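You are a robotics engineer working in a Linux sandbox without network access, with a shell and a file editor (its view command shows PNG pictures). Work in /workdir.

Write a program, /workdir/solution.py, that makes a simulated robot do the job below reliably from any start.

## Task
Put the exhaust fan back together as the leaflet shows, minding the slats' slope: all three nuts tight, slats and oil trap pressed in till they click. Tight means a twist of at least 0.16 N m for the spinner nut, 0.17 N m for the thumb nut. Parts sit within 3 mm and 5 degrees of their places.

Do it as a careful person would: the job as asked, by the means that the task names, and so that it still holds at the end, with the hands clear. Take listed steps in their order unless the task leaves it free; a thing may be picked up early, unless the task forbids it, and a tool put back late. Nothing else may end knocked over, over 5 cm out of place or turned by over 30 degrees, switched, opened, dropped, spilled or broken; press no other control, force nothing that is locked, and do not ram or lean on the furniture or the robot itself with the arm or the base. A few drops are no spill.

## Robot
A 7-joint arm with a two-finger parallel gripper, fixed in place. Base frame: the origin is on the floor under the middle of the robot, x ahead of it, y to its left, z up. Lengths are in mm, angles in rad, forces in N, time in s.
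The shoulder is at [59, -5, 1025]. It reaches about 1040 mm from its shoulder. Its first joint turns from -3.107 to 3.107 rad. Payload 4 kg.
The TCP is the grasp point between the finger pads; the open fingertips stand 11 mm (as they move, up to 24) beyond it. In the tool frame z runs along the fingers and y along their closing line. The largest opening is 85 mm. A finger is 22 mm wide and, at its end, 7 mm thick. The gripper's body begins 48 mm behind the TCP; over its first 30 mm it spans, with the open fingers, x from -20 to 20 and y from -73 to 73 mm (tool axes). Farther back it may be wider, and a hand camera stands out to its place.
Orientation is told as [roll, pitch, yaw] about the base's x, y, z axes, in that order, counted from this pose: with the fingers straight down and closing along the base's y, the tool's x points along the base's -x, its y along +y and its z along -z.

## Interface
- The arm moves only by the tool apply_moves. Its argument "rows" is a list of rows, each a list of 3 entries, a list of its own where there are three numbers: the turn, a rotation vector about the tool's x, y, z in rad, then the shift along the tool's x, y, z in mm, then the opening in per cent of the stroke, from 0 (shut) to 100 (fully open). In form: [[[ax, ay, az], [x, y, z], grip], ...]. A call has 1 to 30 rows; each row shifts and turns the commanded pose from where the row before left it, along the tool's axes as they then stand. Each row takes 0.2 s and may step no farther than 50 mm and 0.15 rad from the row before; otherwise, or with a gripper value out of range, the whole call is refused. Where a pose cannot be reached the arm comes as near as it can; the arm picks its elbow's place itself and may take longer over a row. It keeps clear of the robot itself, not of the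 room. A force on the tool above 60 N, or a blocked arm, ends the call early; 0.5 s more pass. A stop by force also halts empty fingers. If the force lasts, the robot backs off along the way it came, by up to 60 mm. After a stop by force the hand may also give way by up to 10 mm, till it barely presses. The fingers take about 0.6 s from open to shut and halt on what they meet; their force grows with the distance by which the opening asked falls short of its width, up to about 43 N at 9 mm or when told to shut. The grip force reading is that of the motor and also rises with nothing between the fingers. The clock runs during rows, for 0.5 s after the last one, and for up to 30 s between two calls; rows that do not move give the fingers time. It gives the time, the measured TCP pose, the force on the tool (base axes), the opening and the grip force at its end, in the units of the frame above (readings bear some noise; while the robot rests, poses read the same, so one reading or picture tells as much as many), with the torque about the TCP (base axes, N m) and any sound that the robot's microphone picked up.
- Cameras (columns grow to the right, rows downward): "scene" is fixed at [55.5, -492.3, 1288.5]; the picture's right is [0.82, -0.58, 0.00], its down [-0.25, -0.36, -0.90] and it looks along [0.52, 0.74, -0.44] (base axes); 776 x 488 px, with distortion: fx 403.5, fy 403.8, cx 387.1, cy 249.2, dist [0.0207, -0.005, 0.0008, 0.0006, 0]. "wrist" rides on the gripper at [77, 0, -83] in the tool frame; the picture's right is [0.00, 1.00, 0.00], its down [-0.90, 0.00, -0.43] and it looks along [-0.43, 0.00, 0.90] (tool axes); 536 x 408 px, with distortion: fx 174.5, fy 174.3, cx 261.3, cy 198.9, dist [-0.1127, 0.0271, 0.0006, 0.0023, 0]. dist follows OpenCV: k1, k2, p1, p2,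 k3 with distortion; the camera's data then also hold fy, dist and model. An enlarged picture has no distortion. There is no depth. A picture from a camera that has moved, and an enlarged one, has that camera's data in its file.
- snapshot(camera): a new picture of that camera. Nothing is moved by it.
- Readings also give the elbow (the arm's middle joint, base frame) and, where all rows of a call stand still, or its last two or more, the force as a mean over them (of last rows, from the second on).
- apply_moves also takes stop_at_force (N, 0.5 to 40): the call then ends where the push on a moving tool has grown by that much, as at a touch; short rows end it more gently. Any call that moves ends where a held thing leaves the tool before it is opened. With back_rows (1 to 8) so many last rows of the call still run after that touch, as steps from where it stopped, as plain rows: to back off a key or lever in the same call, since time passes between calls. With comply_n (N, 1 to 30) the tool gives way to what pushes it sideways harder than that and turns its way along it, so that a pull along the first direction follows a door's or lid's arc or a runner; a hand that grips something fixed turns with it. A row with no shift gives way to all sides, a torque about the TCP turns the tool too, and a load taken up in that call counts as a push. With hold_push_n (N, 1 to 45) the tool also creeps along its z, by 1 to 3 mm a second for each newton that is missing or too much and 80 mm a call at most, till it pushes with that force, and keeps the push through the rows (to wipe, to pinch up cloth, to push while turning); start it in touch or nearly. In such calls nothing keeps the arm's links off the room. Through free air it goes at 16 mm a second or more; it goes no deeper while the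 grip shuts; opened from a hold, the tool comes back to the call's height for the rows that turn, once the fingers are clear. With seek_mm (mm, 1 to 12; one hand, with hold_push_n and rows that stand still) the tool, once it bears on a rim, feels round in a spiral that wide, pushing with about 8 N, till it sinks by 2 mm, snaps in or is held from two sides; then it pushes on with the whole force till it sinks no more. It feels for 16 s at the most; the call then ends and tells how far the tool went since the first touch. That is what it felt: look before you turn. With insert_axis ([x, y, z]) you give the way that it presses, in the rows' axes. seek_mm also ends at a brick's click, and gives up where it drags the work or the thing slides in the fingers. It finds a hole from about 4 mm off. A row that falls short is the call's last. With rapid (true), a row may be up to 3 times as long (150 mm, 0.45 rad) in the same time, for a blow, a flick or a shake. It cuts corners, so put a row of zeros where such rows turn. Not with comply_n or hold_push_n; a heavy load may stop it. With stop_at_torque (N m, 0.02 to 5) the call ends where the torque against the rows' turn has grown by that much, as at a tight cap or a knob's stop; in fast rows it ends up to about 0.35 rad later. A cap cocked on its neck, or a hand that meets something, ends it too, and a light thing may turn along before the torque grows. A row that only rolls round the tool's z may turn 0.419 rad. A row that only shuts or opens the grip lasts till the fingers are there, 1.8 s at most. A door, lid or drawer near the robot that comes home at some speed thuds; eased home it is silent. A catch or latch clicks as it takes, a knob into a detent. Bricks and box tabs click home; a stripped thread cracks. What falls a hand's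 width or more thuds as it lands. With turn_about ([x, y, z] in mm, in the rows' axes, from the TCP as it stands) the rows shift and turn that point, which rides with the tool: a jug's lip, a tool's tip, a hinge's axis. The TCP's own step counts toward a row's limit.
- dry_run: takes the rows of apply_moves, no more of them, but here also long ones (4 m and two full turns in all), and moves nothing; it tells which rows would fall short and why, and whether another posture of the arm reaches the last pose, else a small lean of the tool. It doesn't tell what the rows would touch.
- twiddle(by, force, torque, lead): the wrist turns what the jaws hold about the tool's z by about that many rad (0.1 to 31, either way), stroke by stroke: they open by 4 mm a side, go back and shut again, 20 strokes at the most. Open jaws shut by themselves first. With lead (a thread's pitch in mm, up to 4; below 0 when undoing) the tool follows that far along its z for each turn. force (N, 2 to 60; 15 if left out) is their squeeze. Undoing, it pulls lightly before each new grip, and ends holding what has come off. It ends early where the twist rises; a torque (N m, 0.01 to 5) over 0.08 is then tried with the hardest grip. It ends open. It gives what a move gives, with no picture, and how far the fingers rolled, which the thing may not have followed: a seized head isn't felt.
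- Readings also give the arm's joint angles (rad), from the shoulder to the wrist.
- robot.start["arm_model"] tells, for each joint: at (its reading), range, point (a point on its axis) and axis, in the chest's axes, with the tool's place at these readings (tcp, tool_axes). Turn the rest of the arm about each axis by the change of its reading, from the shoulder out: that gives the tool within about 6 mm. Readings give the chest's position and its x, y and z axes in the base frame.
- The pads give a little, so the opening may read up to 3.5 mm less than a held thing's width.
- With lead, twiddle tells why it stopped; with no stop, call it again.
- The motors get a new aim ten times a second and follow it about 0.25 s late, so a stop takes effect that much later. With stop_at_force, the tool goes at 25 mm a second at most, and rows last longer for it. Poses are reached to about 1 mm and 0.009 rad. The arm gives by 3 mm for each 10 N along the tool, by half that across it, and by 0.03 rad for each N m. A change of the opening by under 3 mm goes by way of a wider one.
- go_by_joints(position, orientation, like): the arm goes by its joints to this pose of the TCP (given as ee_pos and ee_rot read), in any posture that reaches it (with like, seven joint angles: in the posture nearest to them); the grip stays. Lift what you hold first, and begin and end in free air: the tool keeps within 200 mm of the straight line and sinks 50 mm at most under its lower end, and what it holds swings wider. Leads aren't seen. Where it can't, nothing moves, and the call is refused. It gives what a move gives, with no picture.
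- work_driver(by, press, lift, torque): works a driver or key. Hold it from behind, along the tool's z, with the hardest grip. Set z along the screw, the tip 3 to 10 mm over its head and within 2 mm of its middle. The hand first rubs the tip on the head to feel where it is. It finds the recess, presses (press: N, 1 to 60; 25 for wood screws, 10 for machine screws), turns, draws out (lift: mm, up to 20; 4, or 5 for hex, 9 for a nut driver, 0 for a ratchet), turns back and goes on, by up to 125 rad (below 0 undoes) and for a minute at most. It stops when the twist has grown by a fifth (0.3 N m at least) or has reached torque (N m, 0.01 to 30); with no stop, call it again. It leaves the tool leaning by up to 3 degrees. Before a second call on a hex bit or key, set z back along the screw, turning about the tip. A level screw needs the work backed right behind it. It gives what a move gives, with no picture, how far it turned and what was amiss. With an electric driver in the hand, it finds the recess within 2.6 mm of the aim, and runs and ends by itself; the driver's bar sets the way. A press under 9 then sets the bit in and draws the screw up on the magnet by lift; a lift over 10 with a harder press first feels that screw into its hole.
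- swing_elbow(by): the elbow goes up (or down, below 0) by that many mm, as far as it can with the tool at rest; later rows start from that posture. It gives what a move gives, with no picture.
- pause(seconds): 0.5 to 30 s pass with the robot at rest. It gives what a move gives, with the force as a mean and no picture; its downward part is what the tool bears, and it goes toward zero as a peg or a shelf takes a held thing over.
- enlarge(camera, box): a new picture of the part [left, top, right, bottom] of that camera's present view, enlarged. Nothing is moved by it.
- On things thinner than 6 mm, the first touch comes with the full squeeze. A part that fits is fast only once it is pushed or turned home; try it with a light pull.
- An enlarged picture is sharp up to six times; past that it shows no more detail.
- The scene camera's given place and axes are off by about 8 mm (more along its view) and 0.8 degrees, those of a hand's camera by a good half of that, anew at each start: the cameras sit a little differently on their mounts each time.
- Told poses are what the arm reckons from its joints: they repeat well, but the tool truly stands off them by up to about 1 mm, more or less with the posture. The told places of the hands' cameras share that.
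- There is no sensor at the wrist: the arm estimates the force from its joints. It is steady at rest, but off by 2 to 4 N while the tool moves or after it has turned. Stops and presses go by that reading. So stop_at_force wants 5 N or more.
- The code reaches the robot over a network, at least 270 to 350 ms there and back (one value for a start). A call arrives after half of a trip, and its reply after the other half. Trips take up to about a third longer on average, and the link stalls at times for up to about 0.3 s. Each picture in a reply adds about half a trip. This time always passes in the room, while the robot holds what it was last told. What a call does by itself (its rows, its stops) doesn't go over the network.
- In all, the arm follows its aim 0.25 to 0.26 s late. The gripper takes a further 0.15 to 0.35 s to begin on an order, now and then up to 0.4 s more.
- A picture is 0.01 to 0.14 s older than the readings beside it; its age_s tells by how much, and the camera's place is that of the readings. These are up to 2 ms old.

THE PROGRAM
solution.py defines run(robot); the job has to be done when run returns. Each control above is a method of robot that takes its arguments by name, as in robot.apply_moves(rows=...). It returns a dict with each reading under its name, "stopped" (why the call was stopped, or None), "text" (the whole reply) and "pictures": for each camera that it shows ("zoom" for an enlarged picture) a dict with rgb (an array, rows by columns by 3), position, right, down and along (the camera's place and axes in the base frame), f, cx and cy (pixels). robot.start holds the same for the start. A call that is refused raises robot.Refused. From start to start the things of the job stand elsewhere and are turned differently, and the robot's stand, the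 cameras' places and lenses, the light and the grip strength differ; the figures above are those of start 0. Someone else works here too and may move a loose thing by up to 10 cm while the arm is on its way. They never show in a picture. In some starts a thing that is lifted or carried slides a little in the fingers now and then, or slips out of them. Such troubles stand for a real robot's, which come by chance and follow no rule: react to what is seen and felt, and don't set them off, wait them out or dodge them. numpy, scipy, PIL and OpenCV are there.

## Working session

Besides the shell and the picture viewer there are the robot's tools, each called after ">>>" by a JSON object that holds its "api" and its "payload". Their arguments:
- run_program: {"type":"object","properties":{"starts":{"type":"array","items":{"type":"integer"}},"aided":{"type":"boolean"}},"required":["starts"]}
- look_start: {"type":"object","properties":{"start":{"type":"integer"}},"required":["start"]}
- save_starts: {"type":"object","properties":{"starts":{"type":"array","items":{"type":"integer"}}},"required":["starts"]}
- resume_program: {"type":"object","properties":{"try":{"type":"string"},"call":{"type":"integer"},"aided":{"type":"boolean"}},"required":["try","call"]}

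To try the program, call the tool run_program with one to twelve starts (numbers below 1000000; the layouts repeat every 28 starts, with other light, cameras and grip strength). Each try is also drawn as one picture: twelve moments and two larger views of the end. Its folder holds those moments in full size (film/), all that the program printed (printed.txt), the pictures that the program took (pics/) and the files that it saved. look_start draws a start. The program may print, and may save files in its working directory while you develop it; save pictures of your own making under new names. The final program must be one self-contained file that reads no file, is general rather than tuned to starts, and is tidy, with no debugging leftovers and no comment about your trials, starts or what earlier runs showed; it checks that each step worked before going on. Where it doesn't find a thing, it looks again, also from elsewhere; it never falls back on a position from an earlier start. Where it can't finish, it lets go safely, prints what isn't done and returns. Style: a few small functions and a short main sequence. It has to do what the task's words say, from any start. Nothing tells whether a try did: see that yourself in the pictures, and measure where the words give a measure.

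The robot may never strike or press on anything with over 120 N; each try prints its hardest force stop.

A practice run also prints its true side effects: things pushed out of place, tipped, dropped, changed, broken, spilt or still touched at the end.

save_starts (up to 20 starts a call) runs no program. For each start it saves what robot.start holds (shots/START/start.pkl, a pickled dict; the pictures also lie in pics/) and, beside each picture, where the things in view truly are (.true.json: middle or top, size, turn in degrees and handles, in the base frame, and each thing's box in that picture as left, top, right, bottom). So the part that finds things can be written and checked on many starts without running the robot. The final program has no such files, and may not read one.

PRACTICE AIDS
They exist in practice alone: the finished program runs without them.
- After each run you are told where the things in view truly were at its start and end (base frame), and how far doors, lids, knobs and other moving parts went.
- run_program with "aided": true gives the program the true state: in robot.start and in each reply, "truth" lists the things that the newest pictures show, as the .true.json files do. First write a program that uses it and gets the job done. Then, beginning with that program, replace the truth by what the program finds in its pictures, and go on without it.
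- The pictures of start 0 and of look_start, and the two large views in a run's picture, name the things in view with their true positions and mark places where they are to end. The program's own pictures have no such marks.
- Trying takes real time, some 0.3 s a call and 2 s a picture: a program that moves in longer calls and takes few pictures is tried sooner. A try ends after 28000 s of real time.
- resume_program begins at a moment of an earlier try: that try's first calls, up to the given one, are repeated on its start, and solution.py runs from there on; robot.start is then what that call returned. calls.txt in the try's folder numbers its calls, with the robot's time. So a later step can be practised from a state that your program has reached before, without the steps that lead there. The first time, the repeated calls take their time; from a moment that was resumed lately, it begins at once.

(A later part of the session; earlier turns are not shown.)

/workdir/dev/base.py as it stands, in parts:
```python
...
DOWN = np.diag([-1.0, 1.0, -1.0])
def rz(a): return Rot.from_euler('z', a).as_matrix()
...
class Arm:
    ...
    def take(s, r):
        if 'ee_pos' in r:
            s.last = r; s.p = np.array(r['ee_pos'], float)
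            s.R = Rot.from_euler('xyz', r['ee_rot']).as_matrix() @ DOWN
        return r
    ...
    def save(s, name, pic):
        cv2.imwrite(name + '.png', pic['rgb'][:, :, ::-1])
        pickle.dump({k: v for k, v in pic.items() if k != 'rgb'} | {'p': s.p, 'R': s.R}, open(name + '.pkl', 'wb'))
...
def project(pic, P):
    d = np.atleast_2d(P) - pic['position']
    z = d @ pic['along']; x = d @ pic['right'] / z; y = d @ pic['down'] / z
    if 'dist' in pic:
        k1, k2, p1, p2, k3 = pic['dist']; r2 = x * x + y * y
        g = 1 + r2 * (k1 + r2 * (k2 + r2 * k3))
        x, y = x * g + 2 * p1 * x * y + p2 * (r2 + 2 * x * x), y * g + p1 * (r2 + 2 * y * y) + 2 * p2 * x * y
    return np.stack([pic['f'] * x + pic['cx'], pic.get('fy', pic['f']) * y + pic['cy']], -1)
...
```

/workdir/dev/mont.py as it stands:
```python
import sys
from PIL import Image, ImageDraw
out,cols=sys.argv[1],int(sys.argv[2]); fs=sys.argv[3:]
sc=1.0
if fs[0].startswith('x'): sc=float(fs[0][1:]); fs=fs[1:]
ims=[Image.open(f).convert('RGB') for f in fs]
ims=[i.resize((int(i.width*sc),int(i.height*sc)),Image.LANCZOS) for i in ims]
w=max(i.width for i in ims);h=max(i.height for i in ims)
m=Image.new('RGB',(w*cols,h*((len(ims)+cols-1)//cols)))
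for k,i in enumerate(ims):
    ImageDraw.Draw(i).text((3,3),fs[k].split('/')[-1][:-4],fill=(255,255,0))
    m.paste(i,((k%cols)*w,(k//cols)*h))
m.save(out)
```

>>> {"api": "run_program", "payload": {"starts": [0]}}

```text
start 0: the program ran to its end; ended at 167 s after 124 calls; force stops 0; side effects: none; picture: runs/006_start0/film.png
truly, at the start (base frame, mm): fan housing middle [666.0, 169.0, 795.0], turned -98.0 degrees; shaft spacer middle [500.0, 616.0, 745.0], turned -166.0 degrees; fan rotor middle [748.0, -61.0, 757.0], turned -90.0 degrees; fibre washer middle [480.0, 522.0, 750.0], turned 142.0 degrees; louvre frame middle [682.0, 440.0, 752.0], turned -91.0 degrees; spinner nut middle [732.0, -268.0, 750.0], turned -45.0 degrees; thumb nut middle [468.0, 274.0, 747.0], turned -82.0 degrees; thumb nut middle [492.0, 90.0, 747.0], turned -78.0 degrees; louvre slat middle [550.0, -224.0, 761.0], turned -176.0 degrees; louvre slat middle [536.0, -100.0, 762.0], turned -90.0 degrees; louvre slat middle [573.0, -100.0, 762.0], turned -90.0 degrees; louvre slat middle [610.0, -100.0, 762.0], turned -90.0 degrees; louvre slat middle [647.0, -100.0, 762.0], turned -90.0 degrees; oil trap middle [800.0, -262.0, 762.0], turned -169.0 degrees
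truly, at the end (base frame, mm): fan housing middle [666.0, 169.0, 795.0], turned -98.0 degrees; shaft spacer middle [500.0, 616.0, 745.0], turned -166.0 degrees; fan rotor middle [748.0, -61.0, 757.0], turned -90.0 degrees; fibre washer middle [480.0, 522.0, 750.0], turned 142.0 degrees; louvre frame middle [682.0, 440.0, 752.0], turned -91.0 degrees; spinner nut middle [732.0, -268.0, 750.0], turned -45.0 degrees; thumb nut middle [468.0, 274.0, 747.0], turned -82.0 degrees; thumb nut middle [492.0, 90.0, 747.0], turned -78.0 degrees; louvre slat middle [550.0, -224.0, 761.0], turned -176.0 degrees; louvre slat middle [536.0, -100.0, 762.0], turned -90.0 degrees; louvre slat middle [573.0, -100.0, 762.0], turned -90.0 degrees; louvre slat middle [610.0, -100.0, 762.0], turned -90.0 degrees; louvre slat middle [647.0, -100.0, 762.0], turned -90.0 degrees; oil trap middle [800.0, -262.0, 762.0], turned -169.0 degrees; rotor tray middle [651.0, -100.0, 745.0], turned -90.0 degrees
go [ 708.9 -275.1  816.3] -> [ 708.3 -273.8  816. ] [0.006 0.005 0.002] None [1.1, -0.7, 0.4] 130.3
go [ 678.3 -273.8  896. ] -> [ 678.5 -274.3  896.3] [-0.004  0.002 -0.002] None [0.6, -0.9, -1.2] 132.2
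go [ 832.3 -252.   813.9] -> [ 742.7 -264.6  860.8] [ 0.001  0.492 -0.005] None [-0.4, -0.5, 0.1] 134.7
go [ 776.9 -269.1  828.3] -> [ 776.7 -268.   827.8] [ 0.002 -0.004  0.006] None [1.1, -1.5, 0.7] 137.2
go [ 746.7 -268.   907.8] -> [ 746.8 -268.2  907.5] [-0.002  0.002 -0.   ] None [0.4, -1.0, -0.6] 138.9
go [550.   0. 950.] -> [ 5.506e+02 -6.000e-01  9.504e+02] [ 0.001 -0.001 -0.003] None [1.3, -0.3, 0.1] 142.1
go [ 5.506e+02 -6.000e-01  9.504e+02] -> [5.500e+02 3.000e-01 9.499e+02] [-0.004  0.     0.001] None [0.2, -0.8, 0.1] 144.3
turn 2.838592653589793 [0.005, 0.002, -3.136] [-0.415, 0.609, -0.695, 1.48, 0.41, 1.201, -0.335] None
0 [550.1, -0.1, 950.6] [0.005, 0.0, -3.14] [4.4, -3.3, 2.0] [1.04, 0.68, -0.01] 148.5
0 [550.1, -0.1, 950.5] [0.005, 0.0, -3.14] [4.4, -3.5, 2.0] [1.05, 0.66, 0.0] 149.5
0.3 [550.1, -0.1, 950.5] [0.005, 0.0, -3.14] [4.5, -3.4, 1.8] [1.04, 0.67, 0.0] 150.5
0.3 [550.8, -0.8, 949.6] [0.005, 0.0, -3.14] [4.3, -3.7, 1.9] [1.12, 0.66, 0.01] 151.6
0.3 [550.7, -0.7, 949.5] [0.005, 0.0, 3.135] [4.3, -3.6, 1.7] [1.09, 0.64, 0.05] 152.6
0.3 [550.7, -0.8, 949.7] [0.005, 0.0, 3.135] [4.3, -4.3, 1.9] [1.17, 0.68, 0.03] 153.7
0.3 [551.6, -1.2, 948.7] [0.005, 0.0, 3.135] [4.4, -4.5, 2.3] [1.2, 0.65, 0.04] 154.7
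0.3 [551.6, -1.2, 948.9] [0.005, 0.0, 3.135] [4.2, -4.2, 2.4] [1.18, 0.6, 0.04] 155.8
-0.3 [551.6, -1.2, 948.8] [0.005, 0.0, 3.135] [4.2, -4.3, 2.5] [1.2, 0.63, 0.03] 156.8
-0.3 [551.6, -1.2, 948.8] [0.005, 0.0, 3.135] [4.2, -4.4, 2.6] [1.21, 0.63, 0.05] 157.8
-0.3 [550.6, -0.7, 949.8] [0.005, 0.0, 3.135] [3.4, -3.5, 2.2] [1.12, 0.5, 0.02] 158.8
-0.3 [550.6, -0.7, 949.7] [0.005, 0.0, 3.135] [2.9, -3.5, 2.5] [1.13, 0.44, 0.0] 159.9
-0.3 [549.9, -0.2, 949.6] [0.005, 0.0, -3.14] [3.9, -4.9, 3.4] [1.31, 0.67, 0.03] 160.9
-0.3 [550.0, -0.2, 950.7] [0.005, 0.0, -3.14] [3.9, -4.4, 1.7] [1.26, 0.64, 0.09] 161.9
2 [552.4, -1.8, 948.3] [0.005, 0.0, 3.134] [3.3, -4.9, 1.7] [1.32, 0.67, 0.14] 163.0
-2 [549.5, -0.2, 950.7] [0.005, 0.002, -3.14] [3.8, -4.3, 2.3] [1.23, 0.58, 0.04] 164.1
10 [560.0, -10.0, 940.3] [0.005, 0.002, 3.091] [3.2, -4.4, 1.7] [1.2, 0.49, -0.04] 165.1
-10 [550.1, 0.6, 950.3] [0.007, 0.003, 3.142] [4.3, -4.4, 1.7] [1.26, 0.59, 0.01] 166.1
0 [550.2, 0.4, 950.1] [0.005, 0.002, 3.139] [3.6, -3.9, 1.5] [1.15, 0.48, 0.07] 167.2
```

```bash
cd /workdir/runs/006_start0; python3 ../../dev/mont.py /workdir/view/a.png 3 f_*.png po_*.png ro_*.png w2.png;  python3 ../../dev/mont.py /workdir/view/b.png 4 x0.8 sp_*.png wa_*.png tn_*.png sn_*.png ot_*.png; sed -n 1,16p printed.txt | cut -c1-200
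```

```text
go [ 600.  100. 1000.] -> [ 600.3   98.2 1001.1] [0.002 0.    0.   ] None [-1.2, 0.3, -0.3] 3.2
t: 4.5
ee_pos: [600.2, 98.4, 1000.8]
ee_rot: [0.002, 0.002, 0.0]
wrist_force: [-1.2, -0.5, 0.2]
torque: [0.11, -0.3, 0.06]
opening: 85.0
finger_force: 0.0
joint angles: [0.501, 0.653, 0.635, 1.169, -0.374, 1.431, -3.058]
elbow: [290.2, 118.1, 1357.1]
out of reach, approached as far as the arm can: row 1
chest position: [-0.2, 0.0, 1024.7]
chest axes: [[1.0, 0.0, 0.0], [0.0, 1.0, 0.0], [0.0, 0.0, 1.0]]
go [ 600.2   98.4 1000.8] -> [599.7 100.1 999.8] [0. 0. 0.] None [0.0, -0.1, -0.2] 6.3
go [599.7 100.1 999.8] -> [599.8  99.9 999.9] [ 0.002 -0.002 -0.   ] None [-0.1, 0.3, -0.3] 7.3
turn 3.141592653589793 [0.002, 0.001, -3.136] [-0.269, 0.81, -1.033, 1.133, 0.675, 1.527, -0.618] None
```

View /workdir/view/a.png

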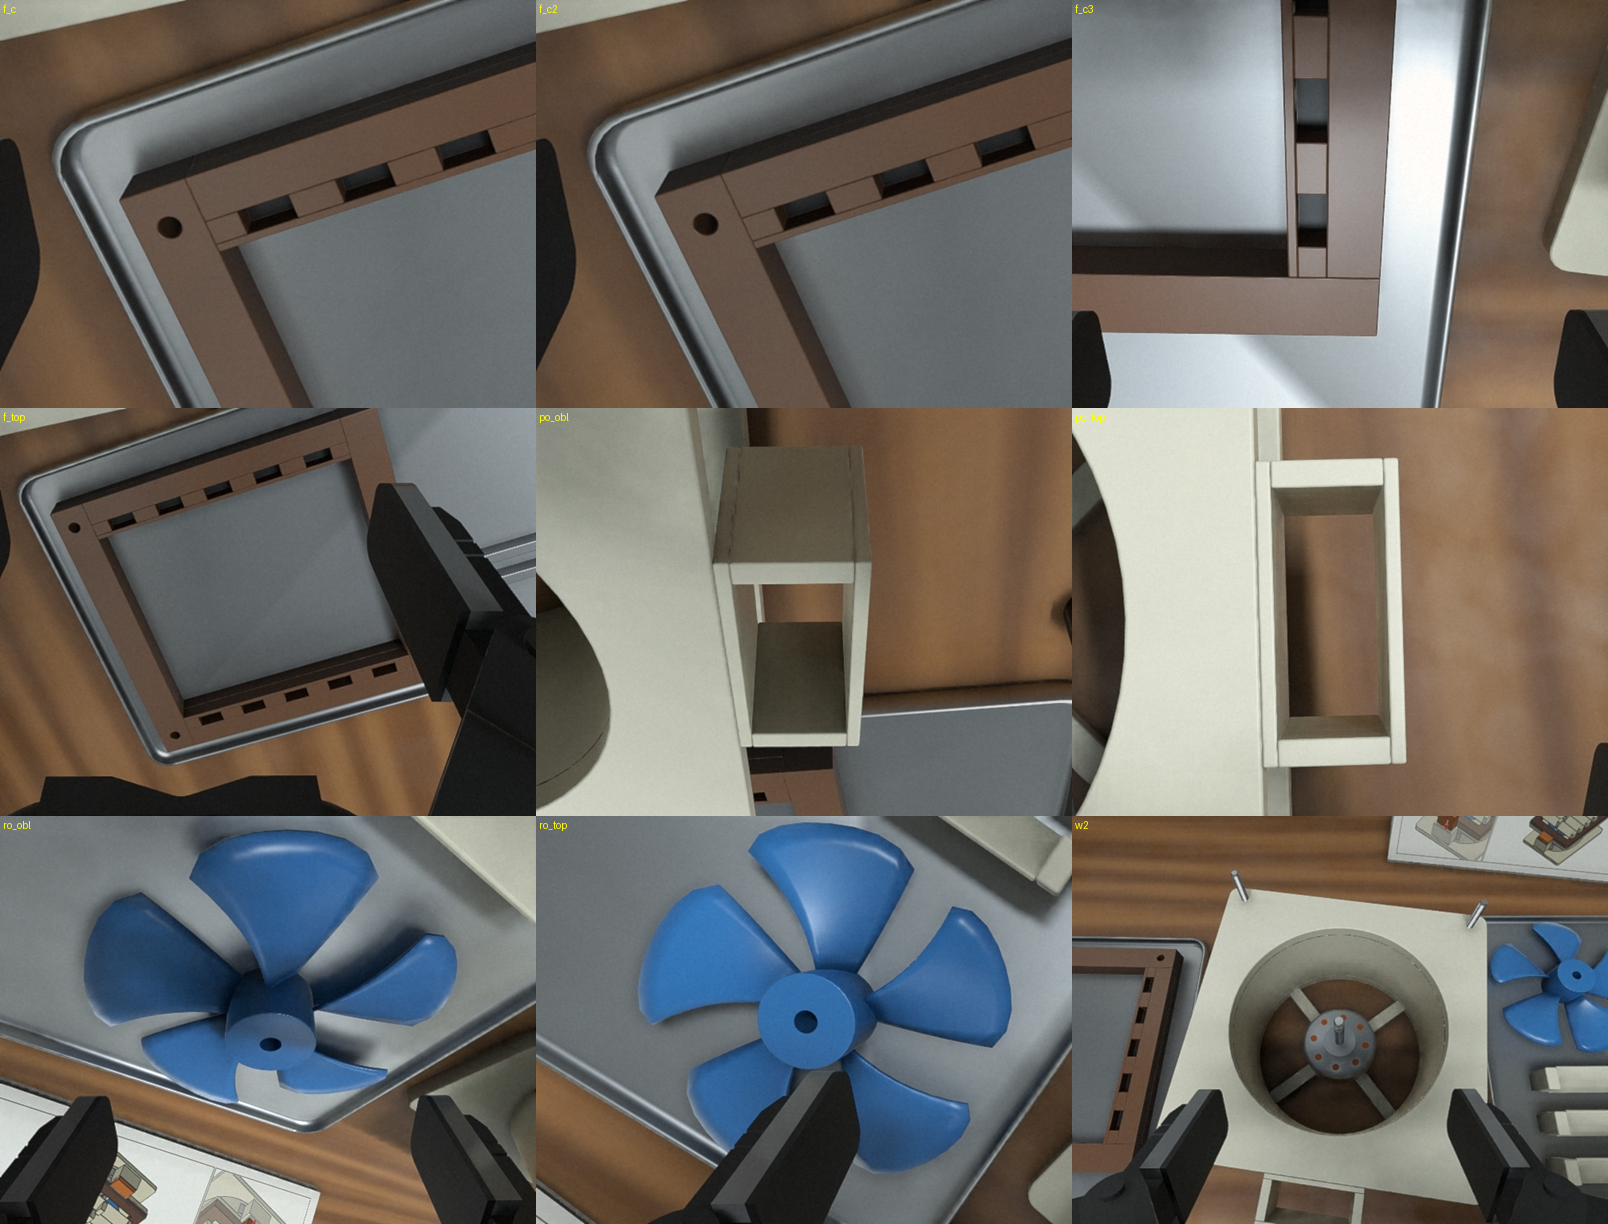

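View /workdir/view/b.png

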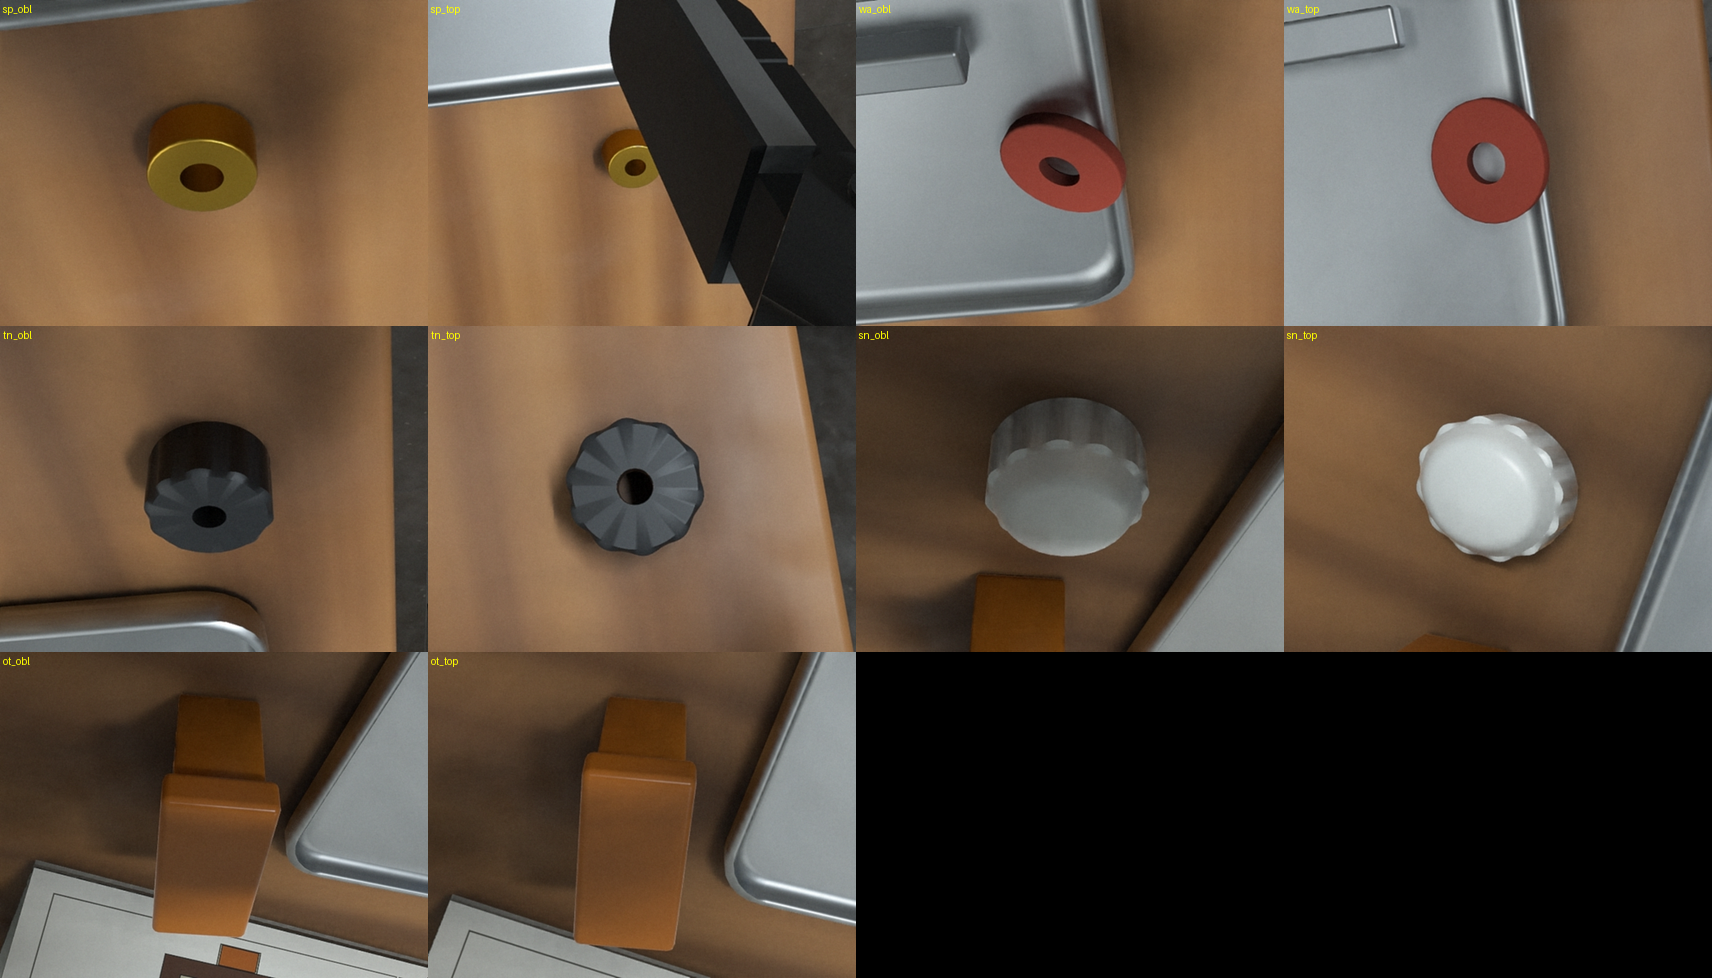

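```bash
cd /workdir && cat > dev/cal0.py <<'E'
import sys; sys.path.insert(0,'/workdir/dev')
from base import *
from scipy.optimize import least_squares
np.set_printoptions(precision=3,suppress=True,linewidth=160)
D='/workdir/runs/006_start0/'
def load(n,D=D):
    p=pickle.load(open(D+n+'.pkl','rb')); p['rgb']=cv2.imread(D+n+'.png')[:,:,::-1]; return p
def dots(p):
    im=cv2.GaussianBlur(p['rgb'].astype(np.float32),(0,0),1)
    o=(im[...,0]-im[...,2])/(im[...,0]+im[...,2]+10)
    n,l,st,c=cv2.connectedComponentsWithStats((o>0.15).astype(np.uint8))
    return np.array([c[i] for i in range(1,n) if 150<st[i,4]<900 and st[i,4]>0.72*st[i,2]*st[i,3] and 0.7<st[i,2]/st[i,3]<1.4])
def fix(p,x):
    B=np.stack([p['right'],p['down'],p['along']],1); q=dict(p)
    q['position']=p['position']+B@x[:3]; B=B@Rot.from_rotvec(x[3:6]).as_matrix()
    q['right'],q['down'],q['along']=B.T
    if len(x)>6: q['f']=p['f']*(1+x[6])
    return q
if __name__=='__main__':
    P=[load(f'c{k}') for k in range(10)]; U=[dots(p) for p in P]; print([len(u) for u in U])
    def model(m): a=m[4]+np.arange(8)*np.pi/4; return m[:3]+m[3]*np.stack([np.cos(a),np.sin(a),0*a],1)
    def res(x,each=False):
        out=[]
        for p,u in zip(P,U):
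            pr=project(fix(p,x[5:]),model(x[:5])); 
            sh=(u.mean(0)-pr.mean(0))*(1 if first else 0)
            j=np.linalg.norm(u[:,None]-pr[None]-sh,axis=2).argmin(1)
            out.append((u-pr[j])*np.linalg.norm(p['position']-x[:3])/p['f'])
        return out if each else np.concatenate(out).ravel()
    for extra in (0,1):
        x=np.r_[680,167,780,22,-0.14,np.zeros(6+extra)]
        for first in (1,0): x=least_squares(res,x,loss='soft_l1').x
        print(x[:5],x[5:8],x[8:]*1000)
        for r,p in zip(res(x,1),P): print(r.mean(0),r.std(0), p['R'].T@(p['position']-p['p']))
E
python3 dev/cal0.py
```

```text
[8, 7, 7, 8, 8, 8, 7, 8, 7, 8]
[681.293 167.187 771.098  22.855  -0.194] [1.441 2.837 5.364] [ 3.923  4.175 48.001]
[0.212 0.053] [0.022 0.045] [ 77.304   0.171 -81.977]
[0.101 0.09 ] [0.064 0.061] [ 78.137   0.223 -81.6  ]
[ 0.081 -0.068] [0.041 0.058] [ 77.306  -0.205 -81.607]
[-0.039 -0.031] [0.029 0.029] [ 77.974   0.569 -81.418]
[-0.049 -0.009] [0.046 0.045] [ 76.494  -0.365 -83.14 ]
[ 0.004 -0.197] [0.076 0.073] [ 77.323  -1.169 -82.528]
[-0.022  0.34 ] [0.029 0.053] [ 75.986  -0.545 -82.978]
[-0.279 -0.04 ] [0.036 0.017] [ 75.859   0.413 -83.143]
[-0.222 -0.202] [0.065 0.057] [ 77.63    0.869 -82.725]
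[0.206 0.089] [0.041 0.026] [ 75.889   0.557 -82.355]
[681.292 167.187 771.142  22.792  -0.194] [1.442 2.829 5.3  ] [ 3.909  4.144 48.025  2.865]
[0.211 0.052] [0.022 0.045] [ 77.304   0.171 -81.977]
[0.101 0.091] [0.064 0.06 ] [ 78.137   0.223 -81.6  ]
[ 0.082 -0.07 ] [0.041 0.058] [ 77.306  -0.205 -81.607]
[-0.039 -0.032] [0.029 0.029] [ 77.974   0.569 -81.418]
[-0.049 -0.005] [0.046 0.045] [ 76.494  -0.365 -83.14 ]
[ 0.002 -0.199] [0.076 0.073] [ 77.323  -1.169 -82.528]
[-0.02   0.338] [0.029 0.053] [ 75.986  -0.545 -82.978]
[-0.281 -0.04 ] [0.036 0.017] [ 75.859   0.413 -83.143]
[-0.22  -0.201] [0.065 0.056] [ 77.63    0.869 -82.725]
[0.206 0.09 ] [0.041 0.026] [ 75.889   0.557 -82.355]
```

```bash
cd /workdir && cat > dev/meas.py <<'E'
from cal0 import *
X=np.array([1.441,2.837,5.364,0.0039,0.0042,0])
def ray(p,uv):
    d=p['along']+p['right']*(uv[0]-p['cx'])/p['f']+p['down']*(uv[1]-p['cy'])/p['f']; return d/np.linalg.norm(d)
def onz(p,uv,z): d=ray(p,uv); return p['position']+d*(z-p['position'][2])/d[2]
def tri(obs):
    A=0;b=0
    for p,uv in obs:
        d=ray(p,uv);M=np.eye(3)-np.outer(d,d);A=A+M;b=b+M@p['position']
    return np.linalg.solve(A,b)
def circle(c,r,n=48):
    a=np.arange(n)*2*np.pi/n; e=np.stack([np.cos(a),np.sin(a),0*a],1)
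    return np.stack([np.array(c)+r*e,np.stack([-e[:,1],e[:,0],0*a],1)],1)
def line(a,b,n=12):
    a,b=np.array(a,float),np.array(b,float);t=(np.arange(n)+.5)/n*.8+.1
    return np.stack([a+t[:,None]*(b-a),np.tile((b-a)/np.linalg.norm(b-a),(n,1))],1)
def rect(x0,x1,y0,y1,z,n=12):
    c=[(x0,y0,z),(x1,y0,z),(x1,y1,z),(x0,y1,z)]
    return np.concatenate([line(c[i],c[(i+1)%4],n) for i in range(4)])
def place(E,t,yaw):
    E=E@rz(yaw).T; E[:,0]+=t; return E
def search(p,E,rng):
    if 'im' not in p: p['im']=cv2.GaussianBlur(p['rgb'].astype(np.float32),(0,0),0.7)
    u=project(p,E[:,0]); t=project(p,E[:,0]+0.1*E[:,1])-u; t/=np.linalg.norm(t,axis=1)[:,None]+1e-9; n=np.stack([-t[:,1],t[:,0]],1)
    s=np.arange(-rng-1,rng+1.1,0.25); prof=0
    for k in (-1.5,0,1.5):
        q=(u[:,None]+k*t[:,None]+s[None,:,None]*n[:,None]).astype(np.float32)
        prof=prof+cv2.remap(p['im'],q[...,0],q[...,1],cv2.INTER_LINEAR,borderMode=cv2.BORDER_REPLICATE)/3
    g=np.linalg.norm(prof[:,8:]-prof[:,:-8],axis=2); j=g.argmax(1)
    ok=(g.max(1)>6)&(j>0)&(j<g.shape[1]-1)&(u>3).all(1)&(u<np.array(p['rgb'].shape[1::-1])-3).all(1)
    return u+s[4:-4][j][:,None]*n,n,ok
def fit(model,x,pics,rngs=(8,4,2,2),cal=False,out=None):
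    global X
    x=np.array(x,float); k=len(x)
    if cal: x=np.r_[x,X]
    cams=lambda x:[fix(p,x[k:] if cal else X) for p in pics]
    for rng in rngs:
        M=[search(p,model(x[:k]),rng) for p in cams(x)]
        def res(x):
            E=model(x[:k]); return np.concatenate([((project(p,E[:,0])-u)*n).sum(1)[ok] for p,(u,n,ok) in zip(cams(x),M)])
        x=least_squares(res,x,loss='cauchy',f_scale=max(.5,rng/4),x_scale='jac').x
    print('rms',np.median(abs(res(x))),len(res(x)))
    if out:
        ims=[]
        for p in cams(x)[:6]:
            im=cv2.resize(p['rgb'][:,:,::-1],None,fx=1,fy=1); im=cv2.copyMakeBorder(im,0,max(0,410-im.shape[0]),0,max(0,540-im.shape[1]),0)
            for u in project(p,model(x[:k])[:,0]): cv2.circle(im,tuple((u*16).astype(int)),12,(0,255,0),-1,cv2.LINE_AA,4)
            ims.append(im)
        while len(ims)%3: ims.append(0*im)
        cv2.imwrite(out,np.vstack([np.hstack(ims[i:i+3]) for i in range(0,len(ims),3)]))
    if cal: X=x[k:]
    return x
if __name__=='__main__':
    W=[load(f'w{k}') for k in range(10)]; C=[load(f'c{k}') for k in range(10)]
    def m(x): return place(np.concatenate([circle([0,0,0],x[4]),rect(-x[5],x[5],-x[5],x[5],0)]),x[:3],x[3])
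    x=fit(m,[681.3,167.2,820,np.radians(-98),78,105],W,(10,6,3,2),out='/workdir/view/a.png'); print(x)
    def m2(x): return place(np.concatenate([circle([0,0,0],x[4]),rect(-x[5],x[5],-x[5],x[5],0)]+[circle([x[6]*np.cos(a),x[6]*np.sin(a),x[7]],x[8],8) for a in np.arange(8)*np.pi/4]),x[:3],x[3])
    x=fit(m2,np.r_[x,22.8,771.1-x[2],2.8],W+C,(4,3,2,2),cal=True); print(x, X[3:]*1000, np.degrees(x[3]))
    H=x[:4].copy()
    for nm,x0 in (('boss',[-48,13]),('shaft',[2,4])):
        print(nm,fit(lambda y:place(circle([0,0,y[0]],y[1]),H[:3],H[3]),x0,C,(8,4,2),out=f'/workdir/view/{nm}.png'))
E
python3 dev/meas.py
```

```text
rms 0.46668925006131173 882
[681.163 167.323 823.703  -1.715  77.524 104.231]
rms 0.26413090381348914 2131
[681.189 167.197 823.803  -1.732  77.808 104.621  22.932 -52.791   2.84    2.033   2.96    4.557   0.004   0.003   0.016] [ 4.099  2.969 16.102] -99.25087059697704
rms 0.3994763227801555 382
boss [-50.186  13.958]
rms 0.5862457896520811 385
shaft [-0.258  3.004]
```

View /workdir/view/a.png

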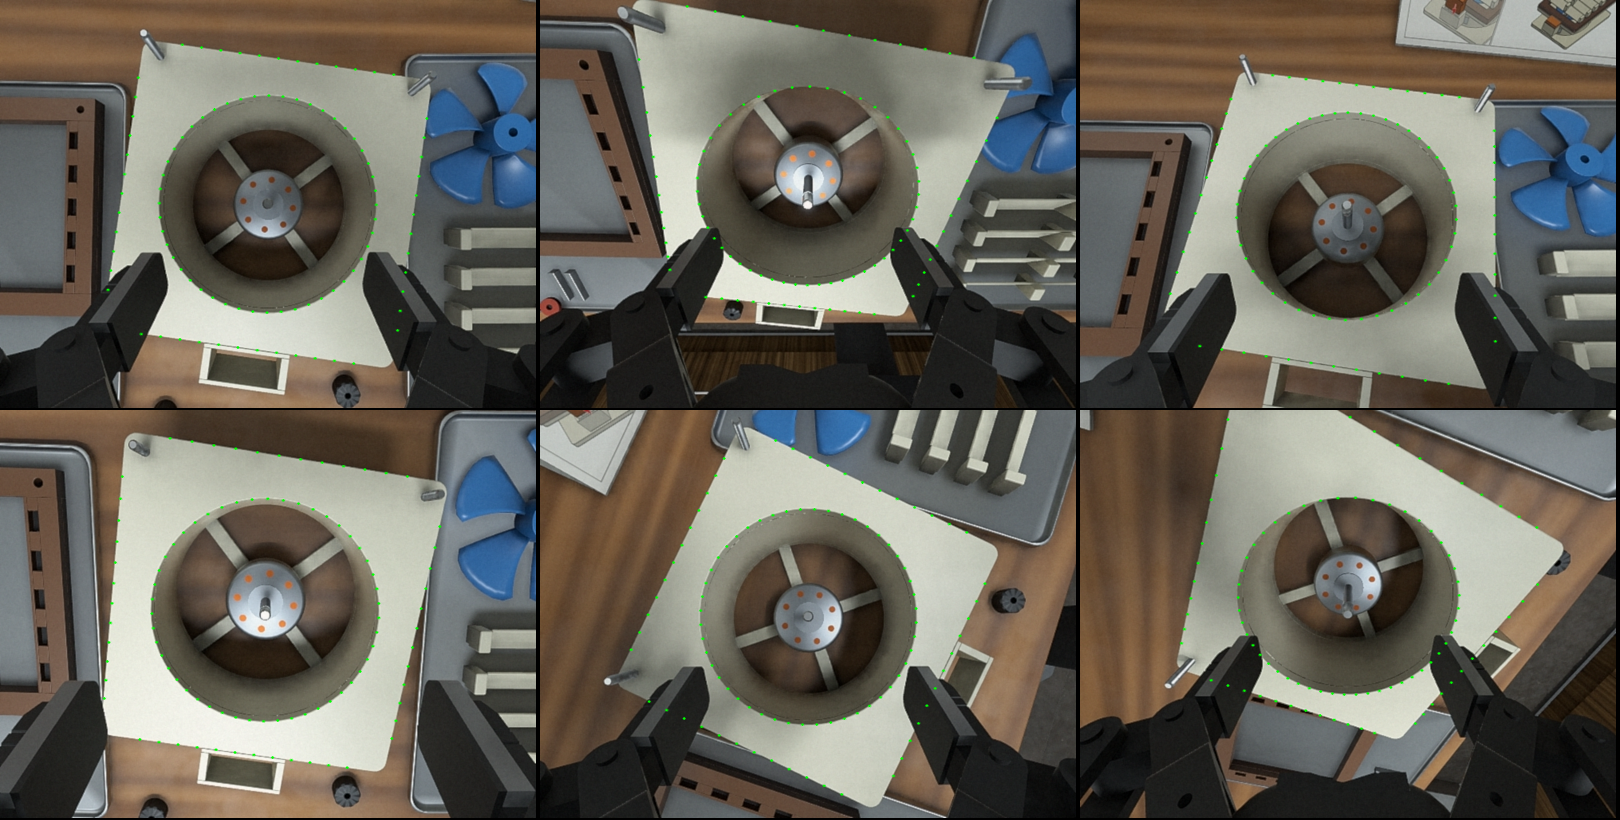

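View /workdir/view/shaft.png

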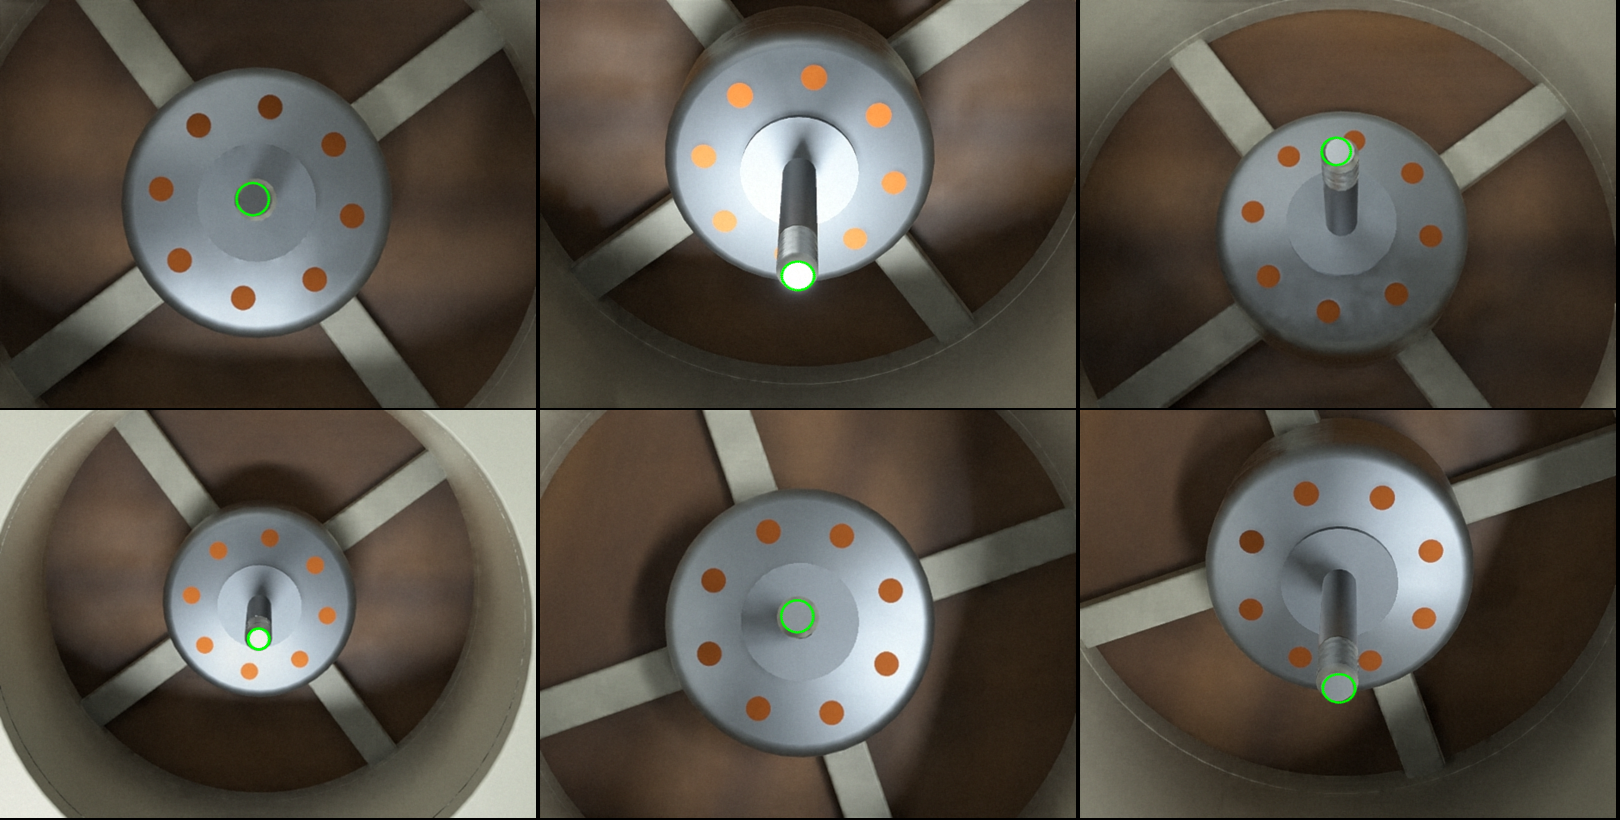

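```bash
cd /workdir && cat dev/base.py > solution.py; cat >> solution.py <<'E'
def run(robot):
    np.set_printoptions(precision=2,suppress=True,linewidth=200)
    a = Arm(robot)
    aim=[a.p.copy(),a.R.copy()]
    def err(r):
        a.take(r); return f"{a.p-aim[0]} {Rot.from_matrix(a.R@aim[1].T).as_rotvec()*1000}"
    def mv(way,still=0):
        rows=[]
        for p,R in way:
            p=np.array(p,float); rows+=a.rows(aim[0],aim[1],p,R); aim[:]=[p,R]
        rows+=[[[0,0,0],[0,0,0],100]]*still
        for i in range(0,len(rows),30): r=robot.apply_moves(rows=rows[i:i+30])
        return r
    mv([([500,0,1000],rz(1.5)@DOWN),([600,100,950],rz(3.1)@DOWN)])
    r=mv([],2);print(err(r),r['joint angles'])
    r=robot.swing_elbow(by=200);print(err(r),r['joint angles'],r['t'])
    r=mv([],2);print(err(r),r['joint angles'])
    rng=np.random.default_rng(0)
    for k in range(8):
        p=np.array([600,100,920])+rng.uniform(-1,1,3)*[120,120,20]; R=rz(3.1+rng.uniform(-.7,.7))@DOWN
        print('A',err(mv([(p,R)])),'|',err(mv([],1)),'|',err(mv([],3)))
        r=mv([(p+[0,0,3],R),(p,R)],2); print('   B',err(r),r['wrist_force'],r['torque'])
        r=mv([(p+[0,0,10],R),(p,R)],2); print('   C',err(r),r['wrist_force'],r['torque'])
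        r=mv([(p,rz(0.03)@R),(p,R)],2); print('   D',err(r),r['wrist_force'],r['torque'],r['joint angles'])
    R=rz(np.pi)@DOWN
    for x in (740,755,765,770,774,778,782,786):
        r=mv([([x,-5,860],R)],2); print(x,np.hypot(x-59,860+309.5-1025).round(1),err(r),r['wrist_force'],r['torque'],r['joint angles'],r['t'],[k for k in r if 'reach' in k])
    print(r['text'])
    r=mv([([700,-5,860],R)],2); print(err(r))
    r=robot.go_by_joints(position=[600,0,900],orientation=[0,0,3.14],like=[0,0.7,0,1.3,0,1.1,0]); print(r['text'])
    aim[:]=[np.array([600,0,900.]),rz(3.14)@DOWN]
    r=mv([([600,0,890],aim[1])],2); print(err(r))
    for g in (100,60,40,25,10,0):
        r=robot.apply_moves(rows=[[[0,0,0],[0,0,0],g]]); print(g,r['opening'],r['finger_force'],r['t']); a.take(r)
        a.save(f'g{g:03}',robot.enlarge(camera='wrist',box=[90,148,432,408])['pictures']['zoom'])
E
```

```text
(no output)
```

>>> {"api": "run_program", "payload": {"starts": [0]}}

```text
start 0: the program ran to its end; ended at 119 s after 75 calls; force stops 0; side effects: none; picture: runs/007_start0/film.png
truly, at the start (base frame, mm): fan housing middle [666.0, 169.0, 795.0], turned -98.0 degrees; shaft spacer middle [500.0, 616.0, 745.0], turned -166.0 degrees; fan rotor middle [748.0, -61.0, 757.0], turned -90.0 degrees; fibre washer middle [480.0, 522.0, 750.0], turned 142.0 degrees; louvre frame middle [682.0, 440.0, 752.0], turned -91.0 degrees; spinner nut middle [732.0, -268.0, 750.0], turned -45.0 degrees; thumb nut middle [468.0, 274.0, 747.0], turned -82.0 degrees; thumb nut middle [492.0, 90.0, 747.0], turned -78.0 degrees; louvre slat middle [550.0, -224.0, 761.0], turned -176.0 degrees; louvre slat middle [536.0, -100.0, 762.0], turned -90.0 degrees; louvre slat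 middle [573.0, -100.0, 762.0], turned -90.0 degrees; louvre slat middle [610.0, -100.0, 762.0], turned -90.0 degrees; louvre slat middle [647.0, -100.0, 762.0], turned -90.0 degrees; oil trap middle [800.0, -262.0, 762.0], turned -169.0 degrees
truly, at the end (base frame, mm): fan housing middle [666.0, 169.0, 795.0], turned -98.0 degrees; shaft spacer middle [500.0, 616.0, 745.0], turned -166.0 degrees; fan rotor middle [748.0, -61.0, 757.0], turned -90.0 degrees; fibre washer middle [480.0, 522.0, 750.0], turned 142.0 degrees; louvre frame middle [682.0, 440.0, 752.0], turned -91.0 degrees; spinner nut middle [732.0, -268.0, 750.0], turned -45.0 degrees; thumb nut middle [468.0, 274.0, 747.0], turned -82.0 degrees; thumb nut middle [492.0, 90.0, 747.0], turned -78.0 degrees; louvre slat middle [550.0, -224.0, 761.0], turned -176.0 degrees; louvre slat middle [536.0, -100.0, 762.0], turned -90.0 degrees; louvre slat middle [573.0, -100.0, 762.0], turned -90.0 degrees; louvre slat middle [610.0, -100.0, 762.0], turned -90.0 degrees; louvre slat middle [647.0, -100.0, 762.0], turned -90.0 degrees; oil trap middle [800.0, -262.0, 762.0], turned -169.0 degrees; rotor tray middle [651.0, -100.0, 745.0], turned -90.0 degrees; fan leaflet middle [985.0, -112.0, 873.0], turned -98.0 degrees
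-0.51 -1.34] [ 0.    0.   -1.49] | [ 0.57 -0.81 -1.74] [0.   0.   1.51] | [ 0.57 -0.81 -1.74] [0.   0.   1.51]
   B [ 0.67 -0.81 -1.64] [0.39 1.96 1.51] [3.1, -4.2, 2.1] [1.21, 0.49, -0.06]
   C [ 0.17 -0.91 -2.04] [0.39 1.96 1.51] [3.1, -4.2, 2.5] [1.26, 0.48, 0.01]
   D [ 0.27 -1.21 -1.94] [ 0.39  1.96 -0.49] [4.0, -4.3, 2.0] [1.11, 0.63, 0.02] [0.136, 0.799, -0.195, 1.056, 0.145, 1.299, -0.51]
740 696.2 [-0.3 -0.9 -1.9] [-4.99  2.02 -6.59] [3.0, -4.6, 1.9] [1.31, 0.56, 0.07] [-0.066, 1.089, -0.202, 0.667, 0.187, 1.4, -0.068] 86.3 []
755 710.8 [-0.3 -0.6 -1.7] [-5.    0.02 -6.59] [3.6, -4.4, 1.6] [1.22, 0.58, 0.0] [-0.052, 1.15, -0.197, 0.529, 0.185, 1.473, -0.054] 87.7 []
765 720.6 [ 0.1 -0.4 -2.2] [-3.   2.   1.6] [3.2, -3.9, 2.3] [1.07, 0.43, -0.06] [-0.042, 1.204, -0.194, 0.408, 0.185, 1.538, -0.033] 89.2 []
770 725.5 [ 0.  -1.1 -2. ] [-3.   2.   1.6] [4.6, -5.0, 2.9] [1.25, 0.75, 0.01] [-0.037, 1.23, -0.192, 0.344, 0.185, 1.573, -0.026] 90.6 []
774 729.5 [-0.6 -1.  -1.4] [-3.   2.   1.6] [3.5, -5.0, 2.6] [1.21, 0.51, 0.06] [-0.03, 1.262, -0.188, 0.272, 0.183, 1.613, -0.019] 92.0 []
778 733.4 [-0.2 -0.7 -1.1] [-3.   2.   1.6] [4.0, -4.1, 2.4] [1.22, 0.56, 0.12] [-0.021, 1.304, -0.185, 0.173, 0.183, 1.669, -0.009] 93.5 []
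782 737.3 [-1.  -0.9 -1.8] [-3.   -0.    1.59] [3.5, -3.7, 2.2] [1.12, 0.44, 0.11] [-0.01, 1.361, -0.18, 0.042, 0.183, 1.74, 0.005] 95.1 []
786 741.2 [-2.5 -0.1 -2.2] [-3.   -7.    0.58] [4.2, -4.7, 2.2] [1.32, 0.56, 0.18] [-0.009, 1.37, -0.14, 0.021, 0.143, 1.744, 0.007] 101.8 []
t: 101.8
ee_pos: [783.5, -5.1, 857.8]
ee_rot: [0.003, 0.007, -3.141]
wrist_force: [4.2, -4.7, 2.2]
mean force: [4.21, -4.53, 1.89]
torque: [1.32, 0.56, 0.18]
opening: 85.0
finger_force: 0.0
joint angles: [-0.009, 1.37, -0.14, 0.021, 0.143, 1.744, 0.007]
elbow: [472.0, -9.0, 1109.9]
joints allow a turn about the tool's z of: [0.0, 0.0]
chest position: [-0.2, 0.0, 1024.7]
chest axes: [[1.0, 0.0, 0.0], [0.0, 1.0, 0.0], [0.0, 0.0, 1.0]]
[-0.7 -0.7 -1.7] [-2.   -2.    1.59]
t: 106.3
ee_pos: [599.8, -0.2, 900.6]
ee_rot: [0.002, 0.003, -3.14]
wrist_force: [4.3, -4.8, 1.6]
torque: [1.13, 0.54, -0.04]
opening: 85.0
finger_force: 0.1
joint angles: [-0.007, 0.667, -0.01, 1.386, 0.009, 1.086, -0.002]
elbow: [319.9, -6.9, 1356.1]
chest position: [-0.2, 0.0, 1024.7]
chest axes: [[1.0, 0.0, 0.0], [0.0, 1.0, 0.0], [0.0, 0.0, 1.0]]
[ 0.1 -0.1  0.2] [-2.   -2.    3.18]
100 85.0 0.0 108.7
60 51.1 0.0 110.7
40 34.3 0.0 112.7
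25 21.1 0.0 114.7
10 8.6 0.1 116.6
0 0.0 34.3 118.5
```

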